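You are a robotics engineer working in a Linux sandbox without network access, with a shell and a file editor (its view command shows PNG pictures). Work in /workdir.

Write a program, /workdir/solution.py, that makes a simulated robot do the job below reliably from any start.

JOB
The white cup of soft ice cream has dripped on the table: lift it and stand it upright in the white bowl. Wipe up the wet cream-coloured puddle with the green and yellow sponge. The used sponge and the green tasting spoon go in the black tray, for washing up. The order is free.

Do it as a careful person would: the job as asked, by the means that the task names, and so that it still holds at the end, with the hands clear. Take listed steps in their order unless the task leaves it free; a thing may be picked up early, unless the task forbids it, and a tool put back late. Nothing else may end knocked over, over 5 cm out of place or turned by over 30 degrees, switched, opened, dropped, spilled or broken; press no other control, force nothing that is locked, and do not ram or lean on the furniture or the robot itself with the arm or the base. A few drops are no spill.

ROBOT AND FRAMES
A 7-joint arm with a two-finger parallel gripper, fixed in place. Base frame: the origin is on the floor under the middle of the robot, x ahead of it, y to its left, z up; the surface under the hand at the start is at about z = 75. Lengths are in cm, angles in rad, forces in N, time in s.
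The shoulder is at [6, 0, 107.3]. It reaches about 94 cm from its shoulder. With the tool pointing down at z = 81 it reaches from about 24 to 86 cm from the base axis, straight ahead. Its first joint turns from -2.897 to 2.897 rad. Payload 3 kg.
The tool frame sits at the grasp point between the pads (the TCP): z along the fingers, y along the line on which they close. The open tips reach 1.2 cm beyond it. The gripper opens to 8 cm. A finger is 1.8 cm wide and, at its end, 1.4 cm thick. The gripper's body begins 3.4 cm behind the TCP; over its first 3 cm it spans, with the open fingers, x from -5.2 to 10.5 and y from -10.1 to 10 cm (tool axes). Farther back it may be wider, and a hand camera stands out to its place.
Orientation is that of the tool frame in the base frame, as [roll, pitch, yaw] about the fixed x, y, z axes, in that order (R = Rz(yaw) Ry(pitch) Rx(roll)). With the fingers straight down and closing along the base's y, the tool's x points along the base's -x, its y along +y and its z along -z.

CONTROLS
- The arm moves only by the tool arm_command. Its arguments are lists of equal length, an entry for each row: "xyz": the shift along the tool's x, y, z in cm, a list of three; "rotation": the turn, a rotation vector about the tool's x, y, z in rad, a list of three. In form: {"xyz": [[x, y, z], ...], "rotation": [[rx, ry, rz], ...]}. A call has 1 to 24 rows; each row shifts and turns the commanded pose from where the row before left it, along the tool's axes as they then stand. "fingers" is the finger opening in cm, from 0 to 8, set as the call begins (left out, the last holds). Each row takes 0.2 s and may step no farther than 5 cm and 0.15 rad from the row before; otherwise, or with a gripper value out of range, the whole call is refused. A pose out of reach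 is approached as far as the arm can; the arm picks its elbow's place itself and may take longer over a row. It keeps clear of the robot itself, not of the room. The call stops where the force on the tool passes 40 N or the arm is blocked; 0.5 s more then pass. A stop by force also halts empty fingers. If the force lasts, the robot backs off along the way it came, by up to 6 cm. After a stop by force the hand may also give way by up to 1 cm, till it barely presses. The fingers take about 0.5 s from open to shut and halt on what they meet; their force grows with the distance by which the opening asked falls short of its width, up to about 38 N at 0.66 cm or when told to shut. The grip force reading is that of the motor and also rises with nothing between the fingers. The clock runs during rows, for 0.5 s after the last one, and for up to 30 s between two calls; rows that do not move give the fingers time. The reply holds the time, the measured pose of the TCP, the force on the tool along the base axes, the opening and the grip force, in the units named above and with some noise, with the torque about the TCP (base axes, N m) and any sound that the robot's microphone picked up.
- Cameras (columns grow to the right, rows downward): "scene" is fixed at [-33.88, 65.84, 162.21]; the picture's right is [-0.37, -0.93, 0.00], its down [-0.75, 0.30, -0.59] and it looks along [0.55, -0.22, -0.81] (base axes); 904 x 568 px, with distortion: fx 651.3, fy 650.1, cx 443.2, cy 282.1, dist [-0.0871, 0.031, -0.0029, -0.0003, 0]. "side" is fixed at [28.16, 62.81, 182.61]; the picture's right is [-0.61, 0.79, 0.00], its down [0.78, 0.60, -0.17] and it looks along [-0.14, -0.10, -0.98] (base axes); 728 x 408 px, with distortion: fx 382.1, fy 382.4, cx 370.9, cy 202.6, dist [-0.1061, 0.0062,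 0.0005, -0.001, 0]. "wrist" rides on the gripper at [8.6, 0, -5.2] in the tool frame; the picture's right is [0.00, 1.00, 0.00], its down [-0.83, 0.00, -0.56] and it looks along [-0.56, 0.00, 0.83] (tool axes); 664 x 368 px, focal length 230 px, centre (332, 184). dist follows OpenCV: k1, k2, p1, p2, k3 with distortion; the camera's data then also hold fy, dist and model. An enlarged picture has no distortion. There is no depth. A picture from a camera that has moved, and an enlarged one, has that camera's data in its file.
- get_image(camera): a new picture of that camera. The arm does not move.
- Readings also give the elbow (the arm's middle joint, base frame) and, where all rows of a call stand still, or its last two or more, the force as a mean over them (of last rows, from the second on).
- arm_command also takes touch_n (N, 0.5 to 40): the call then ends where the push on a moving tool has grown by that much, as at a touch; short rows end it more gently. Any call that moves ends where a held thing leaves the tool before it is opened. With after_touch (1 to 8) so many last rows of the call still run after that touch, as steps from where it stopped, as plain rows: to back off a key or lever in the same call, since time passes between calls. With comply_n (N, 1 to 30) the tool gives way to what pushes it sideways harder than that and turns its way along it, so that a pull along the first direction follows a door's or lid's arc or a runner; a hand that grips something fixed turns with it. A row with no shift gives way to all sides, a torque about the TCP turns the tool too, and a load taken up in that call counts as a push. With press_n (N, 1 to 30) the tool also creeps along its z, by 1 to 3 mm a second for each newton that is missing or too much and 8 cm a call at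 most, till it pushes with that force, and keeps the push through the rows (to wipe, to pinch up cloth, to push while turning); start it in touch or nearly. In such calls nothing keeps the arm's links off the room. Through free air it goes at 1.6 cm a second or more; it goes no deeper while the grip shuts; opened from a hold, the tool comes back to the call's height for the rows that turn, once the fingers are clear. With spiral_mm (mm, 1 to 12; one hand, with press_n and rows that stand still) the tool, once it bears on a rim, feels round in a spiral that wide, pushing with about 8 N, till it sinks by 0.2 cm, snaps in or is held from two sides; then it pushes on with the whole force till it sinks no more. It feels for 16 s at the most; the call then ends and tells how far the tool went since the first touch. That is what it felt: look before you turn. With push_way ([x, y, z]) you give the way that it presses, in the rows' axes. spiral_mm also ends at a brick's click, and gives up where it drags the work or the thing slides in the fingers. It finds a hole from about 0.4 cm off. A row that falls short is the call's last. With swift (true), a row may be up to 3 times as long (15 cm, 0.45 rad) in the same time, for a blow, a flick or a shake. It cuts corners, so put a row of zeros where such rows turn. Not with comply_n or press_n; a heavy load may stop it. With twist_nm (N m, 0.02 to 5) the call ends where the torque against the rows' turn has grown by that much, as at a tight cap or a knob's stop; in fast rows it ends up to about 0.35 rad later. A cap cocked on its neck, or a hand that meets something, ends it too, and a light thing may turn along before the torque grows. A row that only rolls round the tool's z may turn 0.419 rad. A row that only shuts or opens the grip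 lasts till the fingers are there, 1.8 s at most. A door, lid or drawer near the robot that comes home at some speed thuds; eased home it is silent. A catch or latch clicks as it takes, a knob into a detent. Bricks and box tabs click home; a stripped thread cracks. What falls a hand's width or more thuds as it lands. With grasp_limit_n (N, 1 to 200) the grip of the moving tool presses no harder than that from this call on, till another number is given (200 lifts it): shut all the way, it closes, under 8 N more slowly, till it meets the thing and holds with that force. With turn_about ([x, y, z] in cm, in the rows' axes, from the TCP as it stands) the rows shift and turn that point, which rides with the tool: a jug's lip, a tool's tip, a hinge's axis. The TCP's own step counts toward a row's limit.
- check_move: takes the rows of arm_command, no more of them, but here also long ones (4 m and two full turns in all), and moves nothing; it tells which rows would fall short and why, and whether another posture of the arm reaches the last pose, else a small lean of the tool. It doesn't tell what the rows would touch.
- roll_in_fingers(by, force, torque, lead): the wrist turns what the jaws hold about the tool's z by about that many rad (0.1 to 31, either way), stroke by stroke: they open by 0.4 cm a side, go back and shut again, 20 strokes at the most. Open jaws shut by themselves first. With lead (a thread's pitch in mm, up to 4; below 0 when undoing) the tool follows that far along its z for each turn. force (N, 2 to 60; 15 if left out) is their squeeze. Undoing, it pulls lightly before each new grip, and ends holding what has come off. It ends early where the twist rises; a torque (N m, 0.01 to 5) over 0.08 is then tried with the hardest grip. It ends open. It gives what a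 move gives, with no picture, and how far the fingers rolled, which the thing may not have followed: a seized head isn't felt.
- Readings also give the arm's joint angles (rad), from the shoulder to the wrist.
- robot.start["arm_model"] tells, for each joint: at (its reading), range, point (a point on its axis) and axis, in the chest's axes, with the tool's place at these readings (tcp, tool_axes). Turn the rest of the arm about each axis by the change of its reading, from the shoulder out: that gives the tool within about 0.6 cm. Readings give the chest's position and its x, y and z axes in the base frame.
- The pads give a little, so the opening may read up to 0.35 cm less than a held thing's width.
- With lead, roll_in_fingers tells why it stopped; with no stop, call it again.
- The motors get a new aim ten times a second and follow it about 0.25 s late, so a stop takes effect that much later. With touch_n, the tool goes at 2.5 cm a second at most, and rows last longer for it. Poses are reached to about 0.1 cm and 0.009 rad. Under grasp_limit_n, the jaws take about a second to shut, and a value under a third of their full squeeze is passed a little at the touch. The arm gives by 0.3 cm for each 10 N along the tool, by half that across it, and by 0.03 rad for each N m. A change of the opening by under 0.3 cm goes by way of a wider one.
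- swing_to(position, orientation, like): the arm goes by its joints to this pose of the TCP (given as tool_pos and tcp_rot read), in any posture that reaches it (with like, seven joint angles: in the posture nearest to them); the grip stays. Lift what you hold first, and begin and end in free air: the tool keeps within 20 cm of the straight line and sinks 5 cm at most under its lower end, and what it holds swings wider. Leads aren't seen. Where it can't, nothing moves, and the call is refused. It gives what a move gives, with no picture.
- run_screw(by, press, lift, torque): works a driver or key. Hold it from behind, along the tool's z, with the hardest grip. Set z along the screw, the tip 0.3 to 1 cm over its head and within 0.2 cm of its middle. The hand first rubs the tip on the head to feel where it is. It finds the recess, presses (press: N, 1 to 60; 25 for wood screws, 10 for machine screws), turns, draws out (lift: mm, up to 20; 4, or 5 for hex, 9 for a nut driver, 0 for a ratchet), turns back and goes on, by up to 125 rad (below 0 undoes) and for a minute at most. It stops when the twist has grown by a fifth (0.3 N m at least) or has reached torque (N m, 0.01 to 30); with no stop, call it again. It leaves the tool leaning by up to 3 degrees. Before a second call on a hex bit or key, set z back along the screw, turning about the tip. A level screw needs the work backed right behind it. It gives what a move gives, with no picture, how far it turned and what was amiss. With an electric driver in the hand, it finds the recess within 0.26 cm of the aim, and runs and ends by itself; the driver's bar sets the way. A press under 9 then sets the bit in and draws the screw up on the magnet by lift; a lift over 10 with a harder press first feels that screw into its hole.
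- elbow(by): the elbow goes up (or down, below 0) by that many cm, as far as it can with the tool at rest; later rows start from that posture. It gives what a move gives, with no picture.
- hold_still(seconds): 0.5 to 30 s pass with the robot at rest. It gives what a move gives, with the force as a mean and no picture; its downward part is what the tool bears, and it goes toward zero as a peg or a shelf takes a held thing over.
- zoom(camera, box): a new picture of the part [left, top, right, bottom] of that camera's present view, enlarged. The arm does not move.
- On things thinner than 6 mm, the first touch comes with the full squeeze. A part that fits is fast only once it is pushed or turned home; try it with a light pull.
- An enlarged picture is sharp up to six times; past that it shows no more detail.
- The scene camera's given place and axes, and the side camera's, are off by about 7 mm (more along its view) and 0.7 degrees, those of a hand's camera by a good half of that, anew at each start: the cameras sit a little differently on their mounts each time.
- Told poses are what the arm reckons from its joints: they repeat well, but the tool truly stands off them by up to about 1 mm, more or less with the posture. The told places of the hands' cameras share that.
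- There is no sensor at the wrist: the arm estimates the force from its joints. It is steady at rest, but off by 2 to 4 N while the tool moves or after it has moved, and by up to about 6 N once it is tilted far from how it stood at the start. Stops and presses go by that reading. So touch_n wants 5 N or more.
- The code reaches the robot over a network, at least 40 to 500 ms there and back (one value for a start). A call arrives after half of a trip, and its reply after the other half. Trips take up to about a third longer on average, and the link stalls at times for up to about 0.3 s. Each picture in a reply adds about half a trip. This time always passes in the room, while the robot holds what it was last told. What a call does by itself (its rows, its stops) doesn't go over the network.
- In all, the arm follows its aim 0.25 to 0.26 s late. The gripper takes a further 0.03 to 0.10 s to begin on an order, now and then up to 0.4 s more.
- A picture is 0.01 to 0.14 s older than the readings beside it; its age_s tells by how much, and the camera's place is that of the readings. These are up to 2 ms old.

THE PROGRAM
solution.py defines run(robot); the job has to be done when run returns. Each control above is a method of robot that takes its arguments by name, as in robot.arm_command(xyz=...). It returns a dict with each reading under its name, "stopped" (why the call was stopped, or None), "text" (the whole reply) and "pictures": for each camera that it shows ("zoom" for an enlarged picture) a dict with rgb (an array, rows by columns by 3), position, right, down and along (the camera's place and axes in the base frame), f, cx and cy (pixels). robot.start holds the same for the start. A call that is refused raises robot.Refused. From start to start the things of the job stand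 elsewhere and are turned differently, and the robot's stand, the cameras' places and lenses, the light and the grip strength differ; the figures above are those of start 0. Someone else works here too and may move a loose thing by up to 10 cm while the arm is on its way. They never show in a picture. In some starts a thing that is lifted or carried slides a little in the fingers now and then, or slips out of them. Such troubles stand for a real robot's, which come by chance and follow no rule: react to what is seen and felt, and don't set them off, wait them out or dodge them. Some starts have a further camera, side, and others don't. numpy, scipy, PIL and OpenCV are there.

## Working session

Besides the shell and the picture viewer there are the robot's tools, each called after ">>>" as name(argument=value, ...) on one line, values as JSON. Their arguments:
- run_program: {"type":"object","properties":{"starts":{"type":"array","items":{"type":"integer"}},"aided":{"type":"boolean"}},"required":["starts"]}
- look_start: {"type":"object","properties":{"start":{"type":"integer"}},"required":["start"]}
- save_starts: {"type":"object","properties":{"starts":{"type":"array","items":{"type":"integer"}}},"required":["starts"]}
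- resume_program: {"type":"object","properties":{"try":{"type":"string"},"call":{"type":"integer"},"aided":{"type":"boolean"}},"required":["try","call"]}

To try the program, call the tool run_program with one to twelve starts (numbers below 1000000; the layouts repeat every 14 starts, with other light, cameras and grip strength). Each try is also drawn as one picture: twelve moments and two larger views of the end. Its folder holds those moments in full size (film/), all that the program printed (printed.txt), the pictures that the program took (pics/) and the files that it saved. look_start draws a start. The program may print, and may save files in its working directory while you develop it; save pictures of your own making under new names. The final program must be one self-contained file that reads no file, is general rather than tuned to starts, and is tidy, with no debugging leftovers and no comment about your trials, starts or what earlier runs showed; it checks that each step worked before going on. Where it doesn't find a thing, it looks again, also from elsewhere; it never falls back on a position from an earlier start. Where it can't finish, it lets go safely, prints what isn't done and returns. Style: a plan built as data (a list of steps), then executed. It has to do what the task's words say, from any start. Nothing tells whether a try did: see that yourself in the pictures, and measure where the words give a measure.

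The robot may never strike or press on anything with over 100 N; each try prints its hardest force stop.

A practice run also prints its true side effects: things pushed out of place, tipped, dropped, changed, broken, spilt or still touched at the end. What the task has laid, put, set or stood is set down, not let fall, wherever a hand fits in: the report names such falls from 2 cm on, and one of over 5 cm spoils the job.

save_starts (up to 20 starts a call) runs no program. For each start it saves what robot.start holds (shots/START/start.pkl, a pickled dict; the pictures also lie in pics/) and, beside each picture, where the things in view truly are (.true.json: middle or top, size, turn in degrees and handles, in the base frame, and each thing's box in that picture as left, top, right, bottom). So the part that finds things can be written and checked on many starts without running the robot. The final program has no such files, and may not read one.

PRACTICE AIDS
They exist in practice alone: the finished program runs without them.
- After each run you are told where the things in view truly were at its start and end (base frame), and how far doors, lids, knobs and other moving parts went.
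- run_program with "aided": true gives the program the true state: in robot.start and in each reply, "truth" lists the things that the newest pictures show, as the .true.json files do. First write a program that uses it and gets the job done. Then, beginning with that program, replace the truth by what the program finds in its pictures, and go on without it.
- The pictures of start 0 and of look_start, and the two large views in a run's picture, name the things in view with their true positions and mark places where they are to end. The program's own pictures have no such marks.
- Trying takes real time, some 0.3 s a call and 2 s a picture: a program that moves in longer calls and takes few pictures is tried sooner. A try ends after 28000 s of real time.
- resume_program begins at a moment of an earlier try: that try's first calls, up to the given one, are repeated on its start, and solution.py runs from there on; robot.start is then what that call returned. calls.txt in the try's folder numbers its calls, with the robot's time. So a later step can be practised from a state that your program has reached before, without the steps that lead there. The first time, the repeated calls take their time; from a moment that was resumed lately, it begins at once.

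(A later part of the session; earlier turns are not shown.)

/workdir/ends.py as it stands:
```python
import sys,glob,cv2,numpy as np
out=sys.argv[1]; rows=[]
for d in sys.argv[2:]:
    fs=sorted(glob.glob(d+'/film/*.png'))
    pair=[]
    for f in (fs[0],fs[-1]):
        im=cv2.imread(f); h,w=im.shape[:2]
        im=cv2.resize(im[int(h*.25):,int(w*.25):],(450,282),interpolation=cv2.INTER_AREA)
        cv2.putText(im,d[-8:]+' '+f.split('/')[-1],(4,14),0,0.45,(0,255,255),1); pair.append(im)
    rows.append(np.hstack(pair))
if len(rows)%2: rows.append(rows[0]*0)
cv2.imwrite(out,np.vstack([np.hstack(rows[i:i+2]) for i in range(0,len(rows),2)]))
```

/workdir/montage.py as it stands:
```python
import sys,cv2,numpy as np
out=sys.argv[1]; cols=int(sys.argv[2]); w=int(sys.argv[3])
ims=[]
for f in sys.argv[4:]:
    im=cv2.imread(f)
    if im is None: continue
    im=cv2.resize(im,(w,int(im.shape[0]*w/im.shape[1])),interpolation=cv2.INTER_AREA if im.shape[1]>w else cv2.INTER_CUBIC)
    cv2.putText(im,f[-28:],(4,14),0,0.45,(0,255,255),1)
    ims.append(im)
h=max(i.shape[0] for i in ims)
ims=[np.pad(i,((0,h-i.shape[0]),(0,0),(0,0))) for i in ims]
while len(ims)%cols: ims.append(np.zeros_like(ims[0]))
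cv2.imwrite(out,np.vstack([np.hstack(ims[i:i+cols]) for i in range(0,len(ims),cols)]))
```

View /workdir/v/a.png

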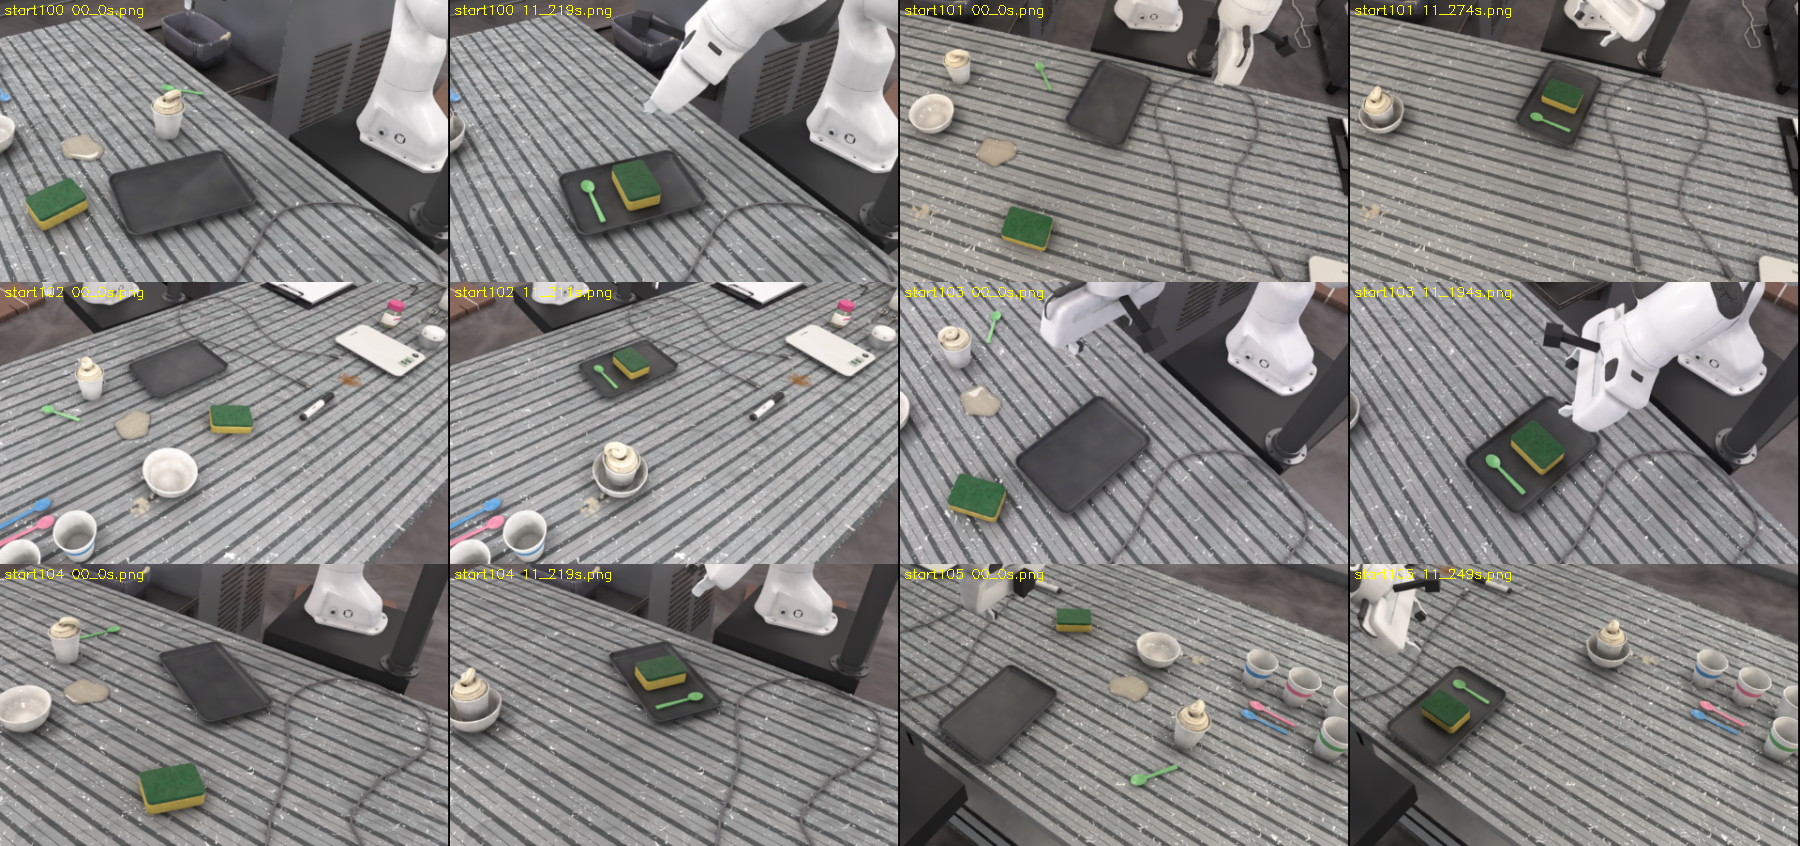

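View /workdir/v/b.png

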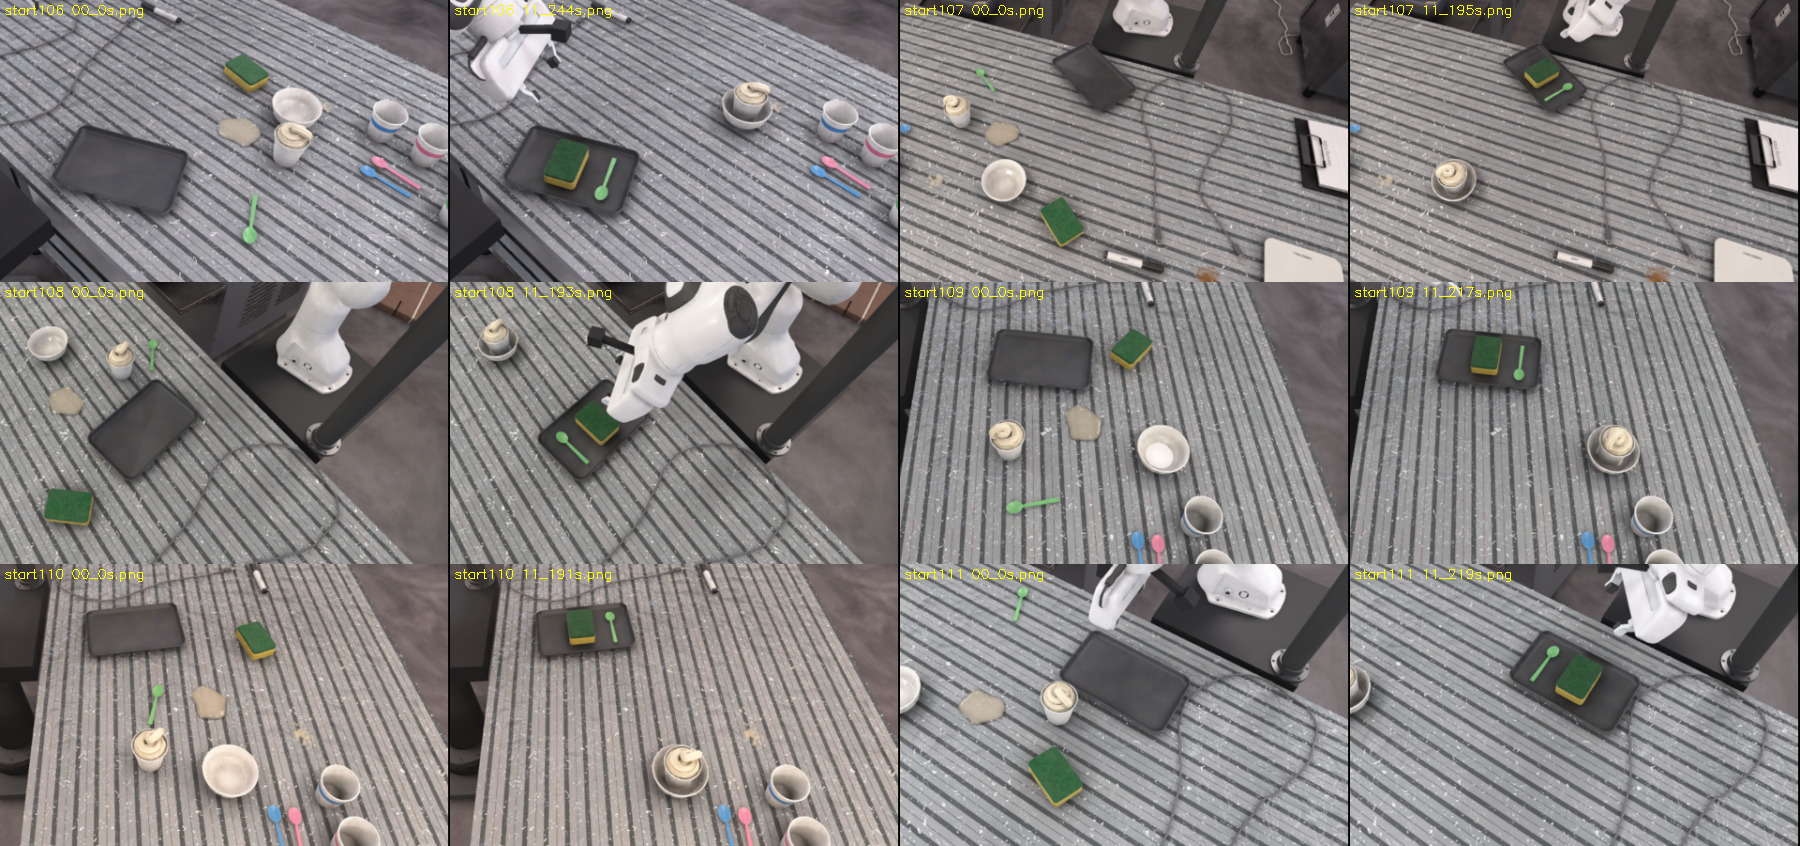

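>>> run_program(starts=[112,113,114,115,116,117,118,119,120,121,122,123])

```text
start 112: the program ran to its end; ended at 226 s after 109 calls; force stops 0; side effects: none; picture: runs/018_start112/film.png
truly, at the start (base frame, cm): small white ice cream cup middle [28.4, 47.3, 80.4], turned -133.0 degrees; sundae bowl middle [31.1, 80.0, 77.3], turned -39.0 degrees; tasting spoon middle [46.0, 52.3, 75.2], turned 113.0 degrees; serving tray middle [9.7, 33.8, 75.8], turned -177.0 degrees; sponge middle [4.5, 75.6, 76.6]
truly, at the end (base frame, cm): small white ice cream cup middle [31.0, 79.9, 81.1], turned -115.0 degrees; sundae bowl middle [31.1, 80.0, 77.3], turned -39.0 degrees; tasting spoon middle [9.6, 41.2, 75.6], turned -177.0 degrees; serving tray middle [9.7, 33.4, 75.8], turned -177.0 degrees; sponge middle [9.8, 33.3, 77.0]; grey data lead middle [-19.5, 47.1, 75.2]
The job is done.

start 113: the program ran to its end; ended at 223 s after 115 calls; force stops 0; side effects: none; picture: runs/018_start113/film.png
truly, at the start (base frame, cm): small white ice cream cup middle [39.5, 49.6, 80.4], turned 73.0 degrees; sundae bowl middle [37.8, 83.0, 77.3], turned 26.0 degrees; tasting spoon middle [47.0, 50.2, 75.2], turned -95.0 degrees; serving tray middle [18.7, 48.8, 75.8], turned -88.0 degrees; sponge middle [4.4, 74.7, 76.6]; grey data lead middle [-19.5, 47.1, 75.2]
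truly, at the end (base frame, cm): small white ice cream cup middle [37.7, 83.1, 81.1], turned 110.0 degrees; sundae bowl middle [37.8, 83.0, 77.3], turned 26.0 degrees; tasting spoon middle [26.2, 49.0, 75.6], turned -88.0 degrees; serving tray middle [18.9, 48.8, 75.8], turned -88.0 degrees; sponge middle [17.8, 48.9, 77.0]; grey data lead middle [-19.5, 47.1, 75.2]
Setback in 'stand the cup in the bowl': the cup has been moved
The job is done.

start 114: the program ran to its end; ended at 222 s after 116 calls; force stops 0; side effects: none; picture: runs/018_start114/film.png
truly, at the start (base frame, cm): small white ice cream cup middle [30.3, 45.5, 80.4], turned 89.0 degrees; sundae bowl middle [45.2, 80.6, 77.3], turned 133.0 degrees; tasting spoon middle [42.4, 33.3, 75.2], turned 43.0 degrees; serving tray middle [13.2, 53.5, 75.8], turned -12.0 degrees; sponge middle [21.3, 75.1, 76.6]; grey data lead middle [-14.5, 47.1, 75.2]; data lead plug middle [-11.4, 77.2, 75.3], turned 105.0 degrees
truly, at the end (base frame, cm): small white ice cream cup middle [45.3, 80.6, 81.1], turned 117.0 degrees; sundae bowl middle [45.2, 80.6, 77.3], turned 133.0 degrees; tasting spoon middle [14.1, 61.0, 75.6], turned -12.0 degrees; serving tray middle [13.3, 53.7, 75.8], turned -12.0 degrees; sponge middle [13.3, 52.6, 77.0]; grey data lead middle [-14.5, 47.1, 75.2]; data lead plug middle [-11.4, 77.2, 75.3], turned 105.0 degrees; marker pen middle [-7.0, 85.0, 75.9], turned -175.0 degrees
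Setback in 'stand the cup in the bowl': the cup has been moved
The job is done.

start 115: the program ran to its end; ended at 209 s after 109 calls; force stops 0; side effects: none; picture: runs/018_start115/film.png
truly, at the start (base frame, cm): small white ice cream cup middle [48.1, 44.9, 80.4], turned 6.0 degrees; sundae bowl middle [48.1, 60.6, 77.3], turned 170.0 degrees; tasting spoon middle [26.1, 37.7, 75.2], turned -52.0 degrees; serving tray middle [6.8, 41.4, 75.8], turned 170.0 degrees; sponge middle [16.7, 80.2, 76.6]; grey data lead middle [-19.5, 47.1, 75.2]; data lead plug middle [-16.5, 77.2, 75.3], turned 105.0 degrees; data lead plug middle [-35.2, 74.4, 75.3], turned 130.0 degrees; marker pen middle [-12.0, 85.0, 75.9], turned -175.0 degrees
truly, at the end (base frame, cm): small white ice cream cup middle [48.1, 60.6, 81.1], turned 103.0 degrees; sundae bowl middle [48.1, 60.6, 77.3], turned 170.0 degrees; tasting spoon middle [8.1, 48.6, 75.6], turned -10.0 degrees; serving tray middle [6.8, 41.4, 75.8], turned 170.0 degrees; sponge middle [6.5, 40.4, 77.0]; grey data lead middle [-19.5, 47.1, 75.2]
The job is done.

start 116: the program ran to its end; ended at 188 s after 107 calls; force stops 0; side effects: none; picture: runs/018_start116/film.png
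truly, at the start (base frame, cm): small white ice cream cup middle [33.7, 49.0, 80.4], turned 79.0 degrees; sundae bowl middle [32.3, 81.7, 77.3], turned -28.0 degrees; tasting spoon middle [43.7, 51.7, 75.2], turned -54.0 degrees; serving tray middle [8.6, 53.2, 75.8], turned -91.0 degrees; sponge middle [10.5, 76.4, 76.6]; grey data lead middle [-19.5, 47.1, 75.2]
truly, at the end (base frame, cm): small white ice cream cup middle [32.3, 81.8, 81.1], turned 111.0 degrees; sundae bowl middle [32.3, 81.7, 77.3], turned -28.0 degrees; tasting spoon middle [15.9, 52.9, 75.6], turned -91.0 degrees; serving tray middle [8.4, 53.2, 75.8], turned -91.0 degrees; sponge middle [7.3, 53.1, 77.0]; grey data lead middle [-19.5, 47.1, 75.2]; data lead plug middle [-16.4, 77.2, 75.3], turned 105.0 degrees
The job is done.

start 117: the program ran to its end; ended at 236 s after 138 calls; force stops 0; side effects: none; picture: runs/018_start117/film.png
truly, at the start (base frame, cm): small white ice cream cup middle [43.0, 61.9, 80.4], turned -121.0 degrees; sundae bowl middle [36.8, 82.8, 77.3], turned -143.0 degrees; tasting spoon middle [47.5, 50.1, 75.2], turned -44.0 degrees; serving tray middle [6.8, 53.3, 75.8], turned 6.0 degrees; sponge middle [10.3, 76.0, 76.6]
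truly, at the end (base frame, cm): small white ice cream cup middle [36.8, 82.8, 81.1], turned -101.0 degrees; sundae bowl middle [36.8, 82.8, 77.3], turned -143.0 degrees; tasting spoon middle [6.1, 60.4, 75.6], turned 7.0 degrees; serving tray middle [6.9, 53.0, 75.8], turned 6.0 degrees; sponge middle [7.1, 52.1, 77.0]; grey data lead middle [-19.5, 47.1, 75.2]; data lead plug middle [-16.4, 77.2, 75.3], turned 105.0 degrees
Setback in 'put the spoon in the tray': stopped in row 9: the held thing left the tool; the commanded pose is now the measured one
Setback in 'put the spoon in the tray': the spoon has been moved
The job is done.

start 118: the program ran to its end; ended at 242 s after 115 calls; force stops 0; side effects: none; picture: runs/018_start118/film.png
truly, at the start (base frame, cm): small white ice cream cup middle [47.2, 62.5, 80.4], turned 35.0 degrees; sundae bowl middle [38.3, 82.9, 77.3], turned -55.0 degrees; tasting spoon middle [47.9, 50.1, 75.2], turned -117.0 degrees; serving tray middle [15.7, 50.3, 75.8], turned -122.0 degrees; sponge middle [5.9, 80.2, 76.6]
truly, at the end (base frame, cm): small white ice cream cup middle [38.3, 83.0, 81.1], turned 107.0 degrees; sundae bowl middle [38.3, 82.9, 77.3], turned -55.0 degrees; tasting spoon middle [9.3, 54.4, 75.6], turned -122.0 degrees; serving tray middle [15.7, 50.3, 75.8], turned -122.0 degrees; sponge middle [16.7, 49.6, 77.0]; grey data lead middle [-14.5, 52.1, 75.2]
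Setback in 'stand the cup in the bowl': the cup has been moved
The job is done.

start 119: the program ran to its end; ended at 214 s after 108 calls; force stops 0; side effects: none; picture: runs/018_start119/film.png
truly, at the start (base frame, cm): small white ice cream cup middle [47.5, 58.1, 80.4], turned -91.0 degrees; sundae bowl middle [30.8, 76.9, 77.3], turned 8.0 degrees; tasting spoon middle [46.1, 46.0, 75.2], turned -123.0 degrees; serving tray middle [10.4, 39.5, 75.8], turned 179.0 degrees; sponge middle [6.2, 75.5, 76.6]; grey data lead middle [-19.5, 47.1, 75.2]
truly, at the end (base frame, cm): small white ice cream cup middle [30.8, 76.8, 81.1], turned -73.0 degrees; sundae bowl middle [30.8, 76.9, 77.3], turned 8.0 degrees; tasting spoon middle [10.5, 47.1, 75.6], turned 179.0 degrees; serving tray middle [10.4, 39.8, 75.8], turned 179.0 degrees; sponge middle [10.6, 38.8, 77.0]; grey data lead middle [-19.5, 47.1, 75.2]
The job is done.

start 120: the program ran to its end; ended at 235 s after 117 calls; force stops 0; side effects: none; picture: runs/018_start120/film.png
truly, at the start (base frame, cm): small white ice cream cup middle [41.7, 64.4, 80.4], turned -180.0 degrees; sundae bowl middle [37.1, 75.4, 77.3], turned -90.0 degrees; tasting spoon middle [44.8, 47.5, 75.2], turned -63.0 degrees; serving tray middle [18.7, 38.7, 75.8], turned -65.0 degrees; sponge middle [21.3, 79.3, 76.6]; vanilla lever middle [69.5, 1.5, 111.0], turned to -0.0 degrees (shut 0.0, open 40.0); reset key middle [54.2, -7.7, 114.8], slid to -0.0 (shut 0.0, open 0.2); upper right head knob middle [64.3, -3.9, 103.8], turned to 0.0 degrees (shut 0.0, open 180.0); firm key middle [56.5, -7.7, 114.8], slid to -0.0 (shut 0.0, open 0.2); soft key middle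 [58.8, -7.7, 114.8], slid to -0.0 (shut 0.0, open 0.2); freeze key middle [61.1, -7.7, 114.8], slid to -0.0 (shut 0.0, open 0.2); wash key middle [63.4, -7.7, 114.8], slid to -0.0 (shut 0.0, open 0.2); lower right head knob middle [64.3, -3.9, 94.7], turned to 0.0 degrees (shut 0.0, open 180.0); twist lever middle [75.7, 1.5, 111.0], turned to -0.0 degrees (shut 0.0, open 40.0); stop key middle [65.7, -7.7, 114.8], slid to -0.0 (shut 0.0, open 0.2); chocolate lever middle [82.0, 1.5, 111.0], turned to -0.0 degrees (shut 0.0, open 40.0)
truly, at the end (base frame, cm): small white ice cream cup middle [37.0, 75.5, 81.1], turned -163.0 degrees; sundae bowl middle [37.1, 75.4, 77.3], turned -90.0 degrees; tasting spoon middle [25.6, 41.6, 75.6], turned -66.0 degrees; serving tray middle [18.5, 38.6, 75.8], turned -66.0 degrees; sponge middle [17.6, 38.2, 77.0]; grey data lead middle [-19.5, 47.1, 75.2]
truly, parts that move: vanilla lever turns from 0 (shut) to 40 (open) degrees: -0 at the start, -0 to -0 on the way, -0 at the end; reset key slides from 0 (shut) to 2 (open) mm: -0 at the start, -0 to -0 on the way, -0 at the end; upper right head knob turns from 0 (shut) to 180 (open) degrees: 0 at the start, 0 to 0 on the way, 0 at the end; firm key slides from 0 (shut) to 2 (open) mm: -0 at the start, -0 to -0 on the way, -0 at the end; soft key slides from 0 (shut) to 2 (open) mm: -0 at the start, -0 to -0 on the way, -0 at the end; freeze key slides from 0 (shut) to 2 (open) mm: -0 at the start, -0 to -0 on the way, -0 at the end; wash key slides from 0 (shut) to 2 (open) mm: -0 at the start, -0 to -0 on the way, -0 at the end; lower right head knob turns from 0 (shut) to 180 (open) degrees: 0 at the start, 0 to 0 on the way, 0 at the end
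Setback in 'stand the cup in the bowl': the cup has been moved
The job is done.

start 121: the program ran to its end; ended at 198 s after 110 calls; force stops 0; side effects: none; picture: runs/018_start121/film.png
truly, at the start (base frame, cm): small white ice cream cup middle [42.7, 64.4, 80.4], turned 175.0 degrees; sundae bowl middle [22.6, 78.1, 77.3], turned 95.0 degrees; tasting spoon middle [42.8, 48.3, 75.2], turned -35.0 degrees; serving tray middle [11.7, 35.1, 75.8], turned 55.0 degrees; sponge middle [6.2, 82.0, 76.6]
truly, at the end (base frame, cm): small white ice cream cup middle [22.6, 78.1, 81.1], turned -157.0 degrees; sundae bowl middle [22.6, 78.1, 77.3], turned 95.0 degrees; tasting spoon middle [5.7, 39.4, 75.6], turned 55.0 degrees; serving tray middle [11.7, 35.1, 75.8], turned 55.0 degrees; sponge middle [12.7, 34.6, 77.0]; grey data lead middle [-19.5, 47.1, 75.2]
The job is done.

start 122: the program ran to its end; ended at 229 s after 107 calls; force stops 0; side effects: none; picture: runs/018_start122/film.png
truly, at the start (base frame, cm): small white ice cream cup middle [29.3, 47.0, 80.4], turned 106.0 degrees; sundae bowl middle [47.0, 59.5, 77.3], turned 7.0 degrees; tasting spoon middle [29.0, 36.9, 75.2], turned -38.0 degrees; serving tray middle [12.0, 51.9, 75.8], turned -170.0 degrees; sponge middle [5.5, 76.5, 76.6]; vanilla lever middle [69.5, 1.5, 111.0], turned to -0.0 degrees (shut 0.0, open 40.0)
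truly, at the end (base frame, cm): small white ice cream cup middle [47.0, 59.8, 81.1], turned 108.0 degrees; sundae bowl middle [47.0, 59.5, 77.3], turned 7.0 degrees; tasting spoon middle [10.8, 59.4, 75.6], turned 10.0 degrees; serving tray middle [12.0, 51.9, 75.8], turned -170.0 degrees; sponge middle [12.1, 51.0, 77.0]; grey data lead middle [-19.5, 47.1, 75.2]; data lead plug middle [-16.5, 77.2, 75.3], turned 105.0 degrees
truly, parts that move: vanilla lever turns from 0 (shut) to 40 (open) degrees: -0 at the start, -0 to -0 on the way, -0 at the end
The job is done.

start 123: the program ran to its end; ended at 210 s after 108 calls; force stops 0; side effects: none; picture: runs/018_start123/film.png
truly, at the start (base frame, cm): small white ice cream cup middle [31.3, 47.4, 80.4], turned 84.0 degrees; sundae bowl middle [33.9, 80.0, 77.3], turned -27.0 degrees; tasting spoon middle [43.7, 52.3, 75.2], turned -80.0 degrees; serving tray middle [7.4, 54.9, 75.8], turned 171.0 degrees; sponge middle [5.4, 77.5, 76.6]; grey data lead middle [-24.5, 47.1, 75.2]
truly, at the end (base frame, cm): small white ice cream cup middle [33.8, 80.1, 81.1], turned 113.0 degrees; sundae bowl middle [33.9, 80.0, 77.3], turned -27.0 degrees; tasting spoon middle [8.3, 62.3, 75.6], turned -9.0 degrees; serving tray middle [7.4, 54.7, 75.8], turned 171.0 degrees; sponge middle [7.0, 53.9, 77.0]; grey data lead middle [-24.5, 47.1, 75.2]; data lead plug middle [-21.5, 77.2, 75.3], turned 105.0 degrees
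The job is done.
```

```bash
cd /workdir; python3 ends.py v/a.png runs/018_start11[2-7]; python3 ends.py v/b.png runs/018_start11[89] runs/018_start12[0-3]; cut -c1-170 runs/018_start117/calls.txt | sed -n 38,85p; ls runs/018_start117/pics | grep png | tr '\n' ' '
```

```text
38 59.0 s get_image
39 62.0 s swing_to
40 62.1 s get_image
41 65.1 s swing_to
42 65.3 s get_image
43 66.8 s arm_command
44 66.9 s get_image
45 68.2 s arm_command
46 68.3 s get_image
47 71.8 s arm_command
48 72.6 s arm_command
49 75.0 s arm_command
50 77.2 s arm_command
51 79.5 s arm_command
52 80.9 s arm_command
53 82.5 s arm_command
54 84.4 s arm_command
55 86.7 s swing_to
56 86.8 s get_image
57 89.6 s swing_to
58 89.8 s get_image
59 91.5 s swing_to
60 91.7 s get_image
61 94.0 s swing_to
62 94.1 s get_image
63 95.4 s arm_command
64 95.7 s get_image
65 97.2 s arm_command
66 98.8 s arm_command
67 100.5 s arm_command
68 102.8 s swing_to
69 102.8 s get_image
70 104.9 s swing_to
71 105.0 s get_image
72 107.3 s swing_to
73 107.5 s get_image
74 109.0 s arm_command
75 109.1 s get_image
76 110.2 s arm_command
77 110.3 s get_image
78 113.7 s arm_command
79 114.5 s arm_command
80 117.2 s arm_command
81 119.4 s arm_command
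82 124.4 s arm_command
83 124.5 s get_image
84 126.1 s arm_command
85 127.0 s arm_command
000_scene.png 000_side.png 000_wrist.png 001_scene.png 005_wrist.png 007_wrist.png 009_wrist.png 012_wrist.png 014_wrist.png 017_wrist.png 019_wrist.png 021_wrist.png 024_wrist.png 026_wrist.png 033_wrist.png 044_wrist.png 047_wrist.png 049_wrist.png 052_wrist.png 054_wrist.png 056_wrist.png 069_wrist.png 072_wrist.png 074_wrist.png 076_wrist.png 079_wrist.png 085_wrist.png 087_wrist.png 090_wrist.png 092_wrist.png 094_wrist.png 102_wrist.png 111_wrist.png 114_wrist.png 116_wrist.png 118_wrist.png 120_wrist.png 126_wrist.png 145_wrist.png 147_wrist.png 157_wrist.png 159_wrist.png 161_wrist.png 163_wrist.png 165_wrist.png 
```

```bash
cd /workdir/runs/018_start117/pics && python3 ../../../montage.py ../../../v/c.png 3 600 056_wrist.png 069_wrist.png 072_wrist.png 074_wrist.png 076_wrist.png 079_wrist.png 085_wrist.png 087_wrist.png 090_wrist.png
```

```text
(no output)
```

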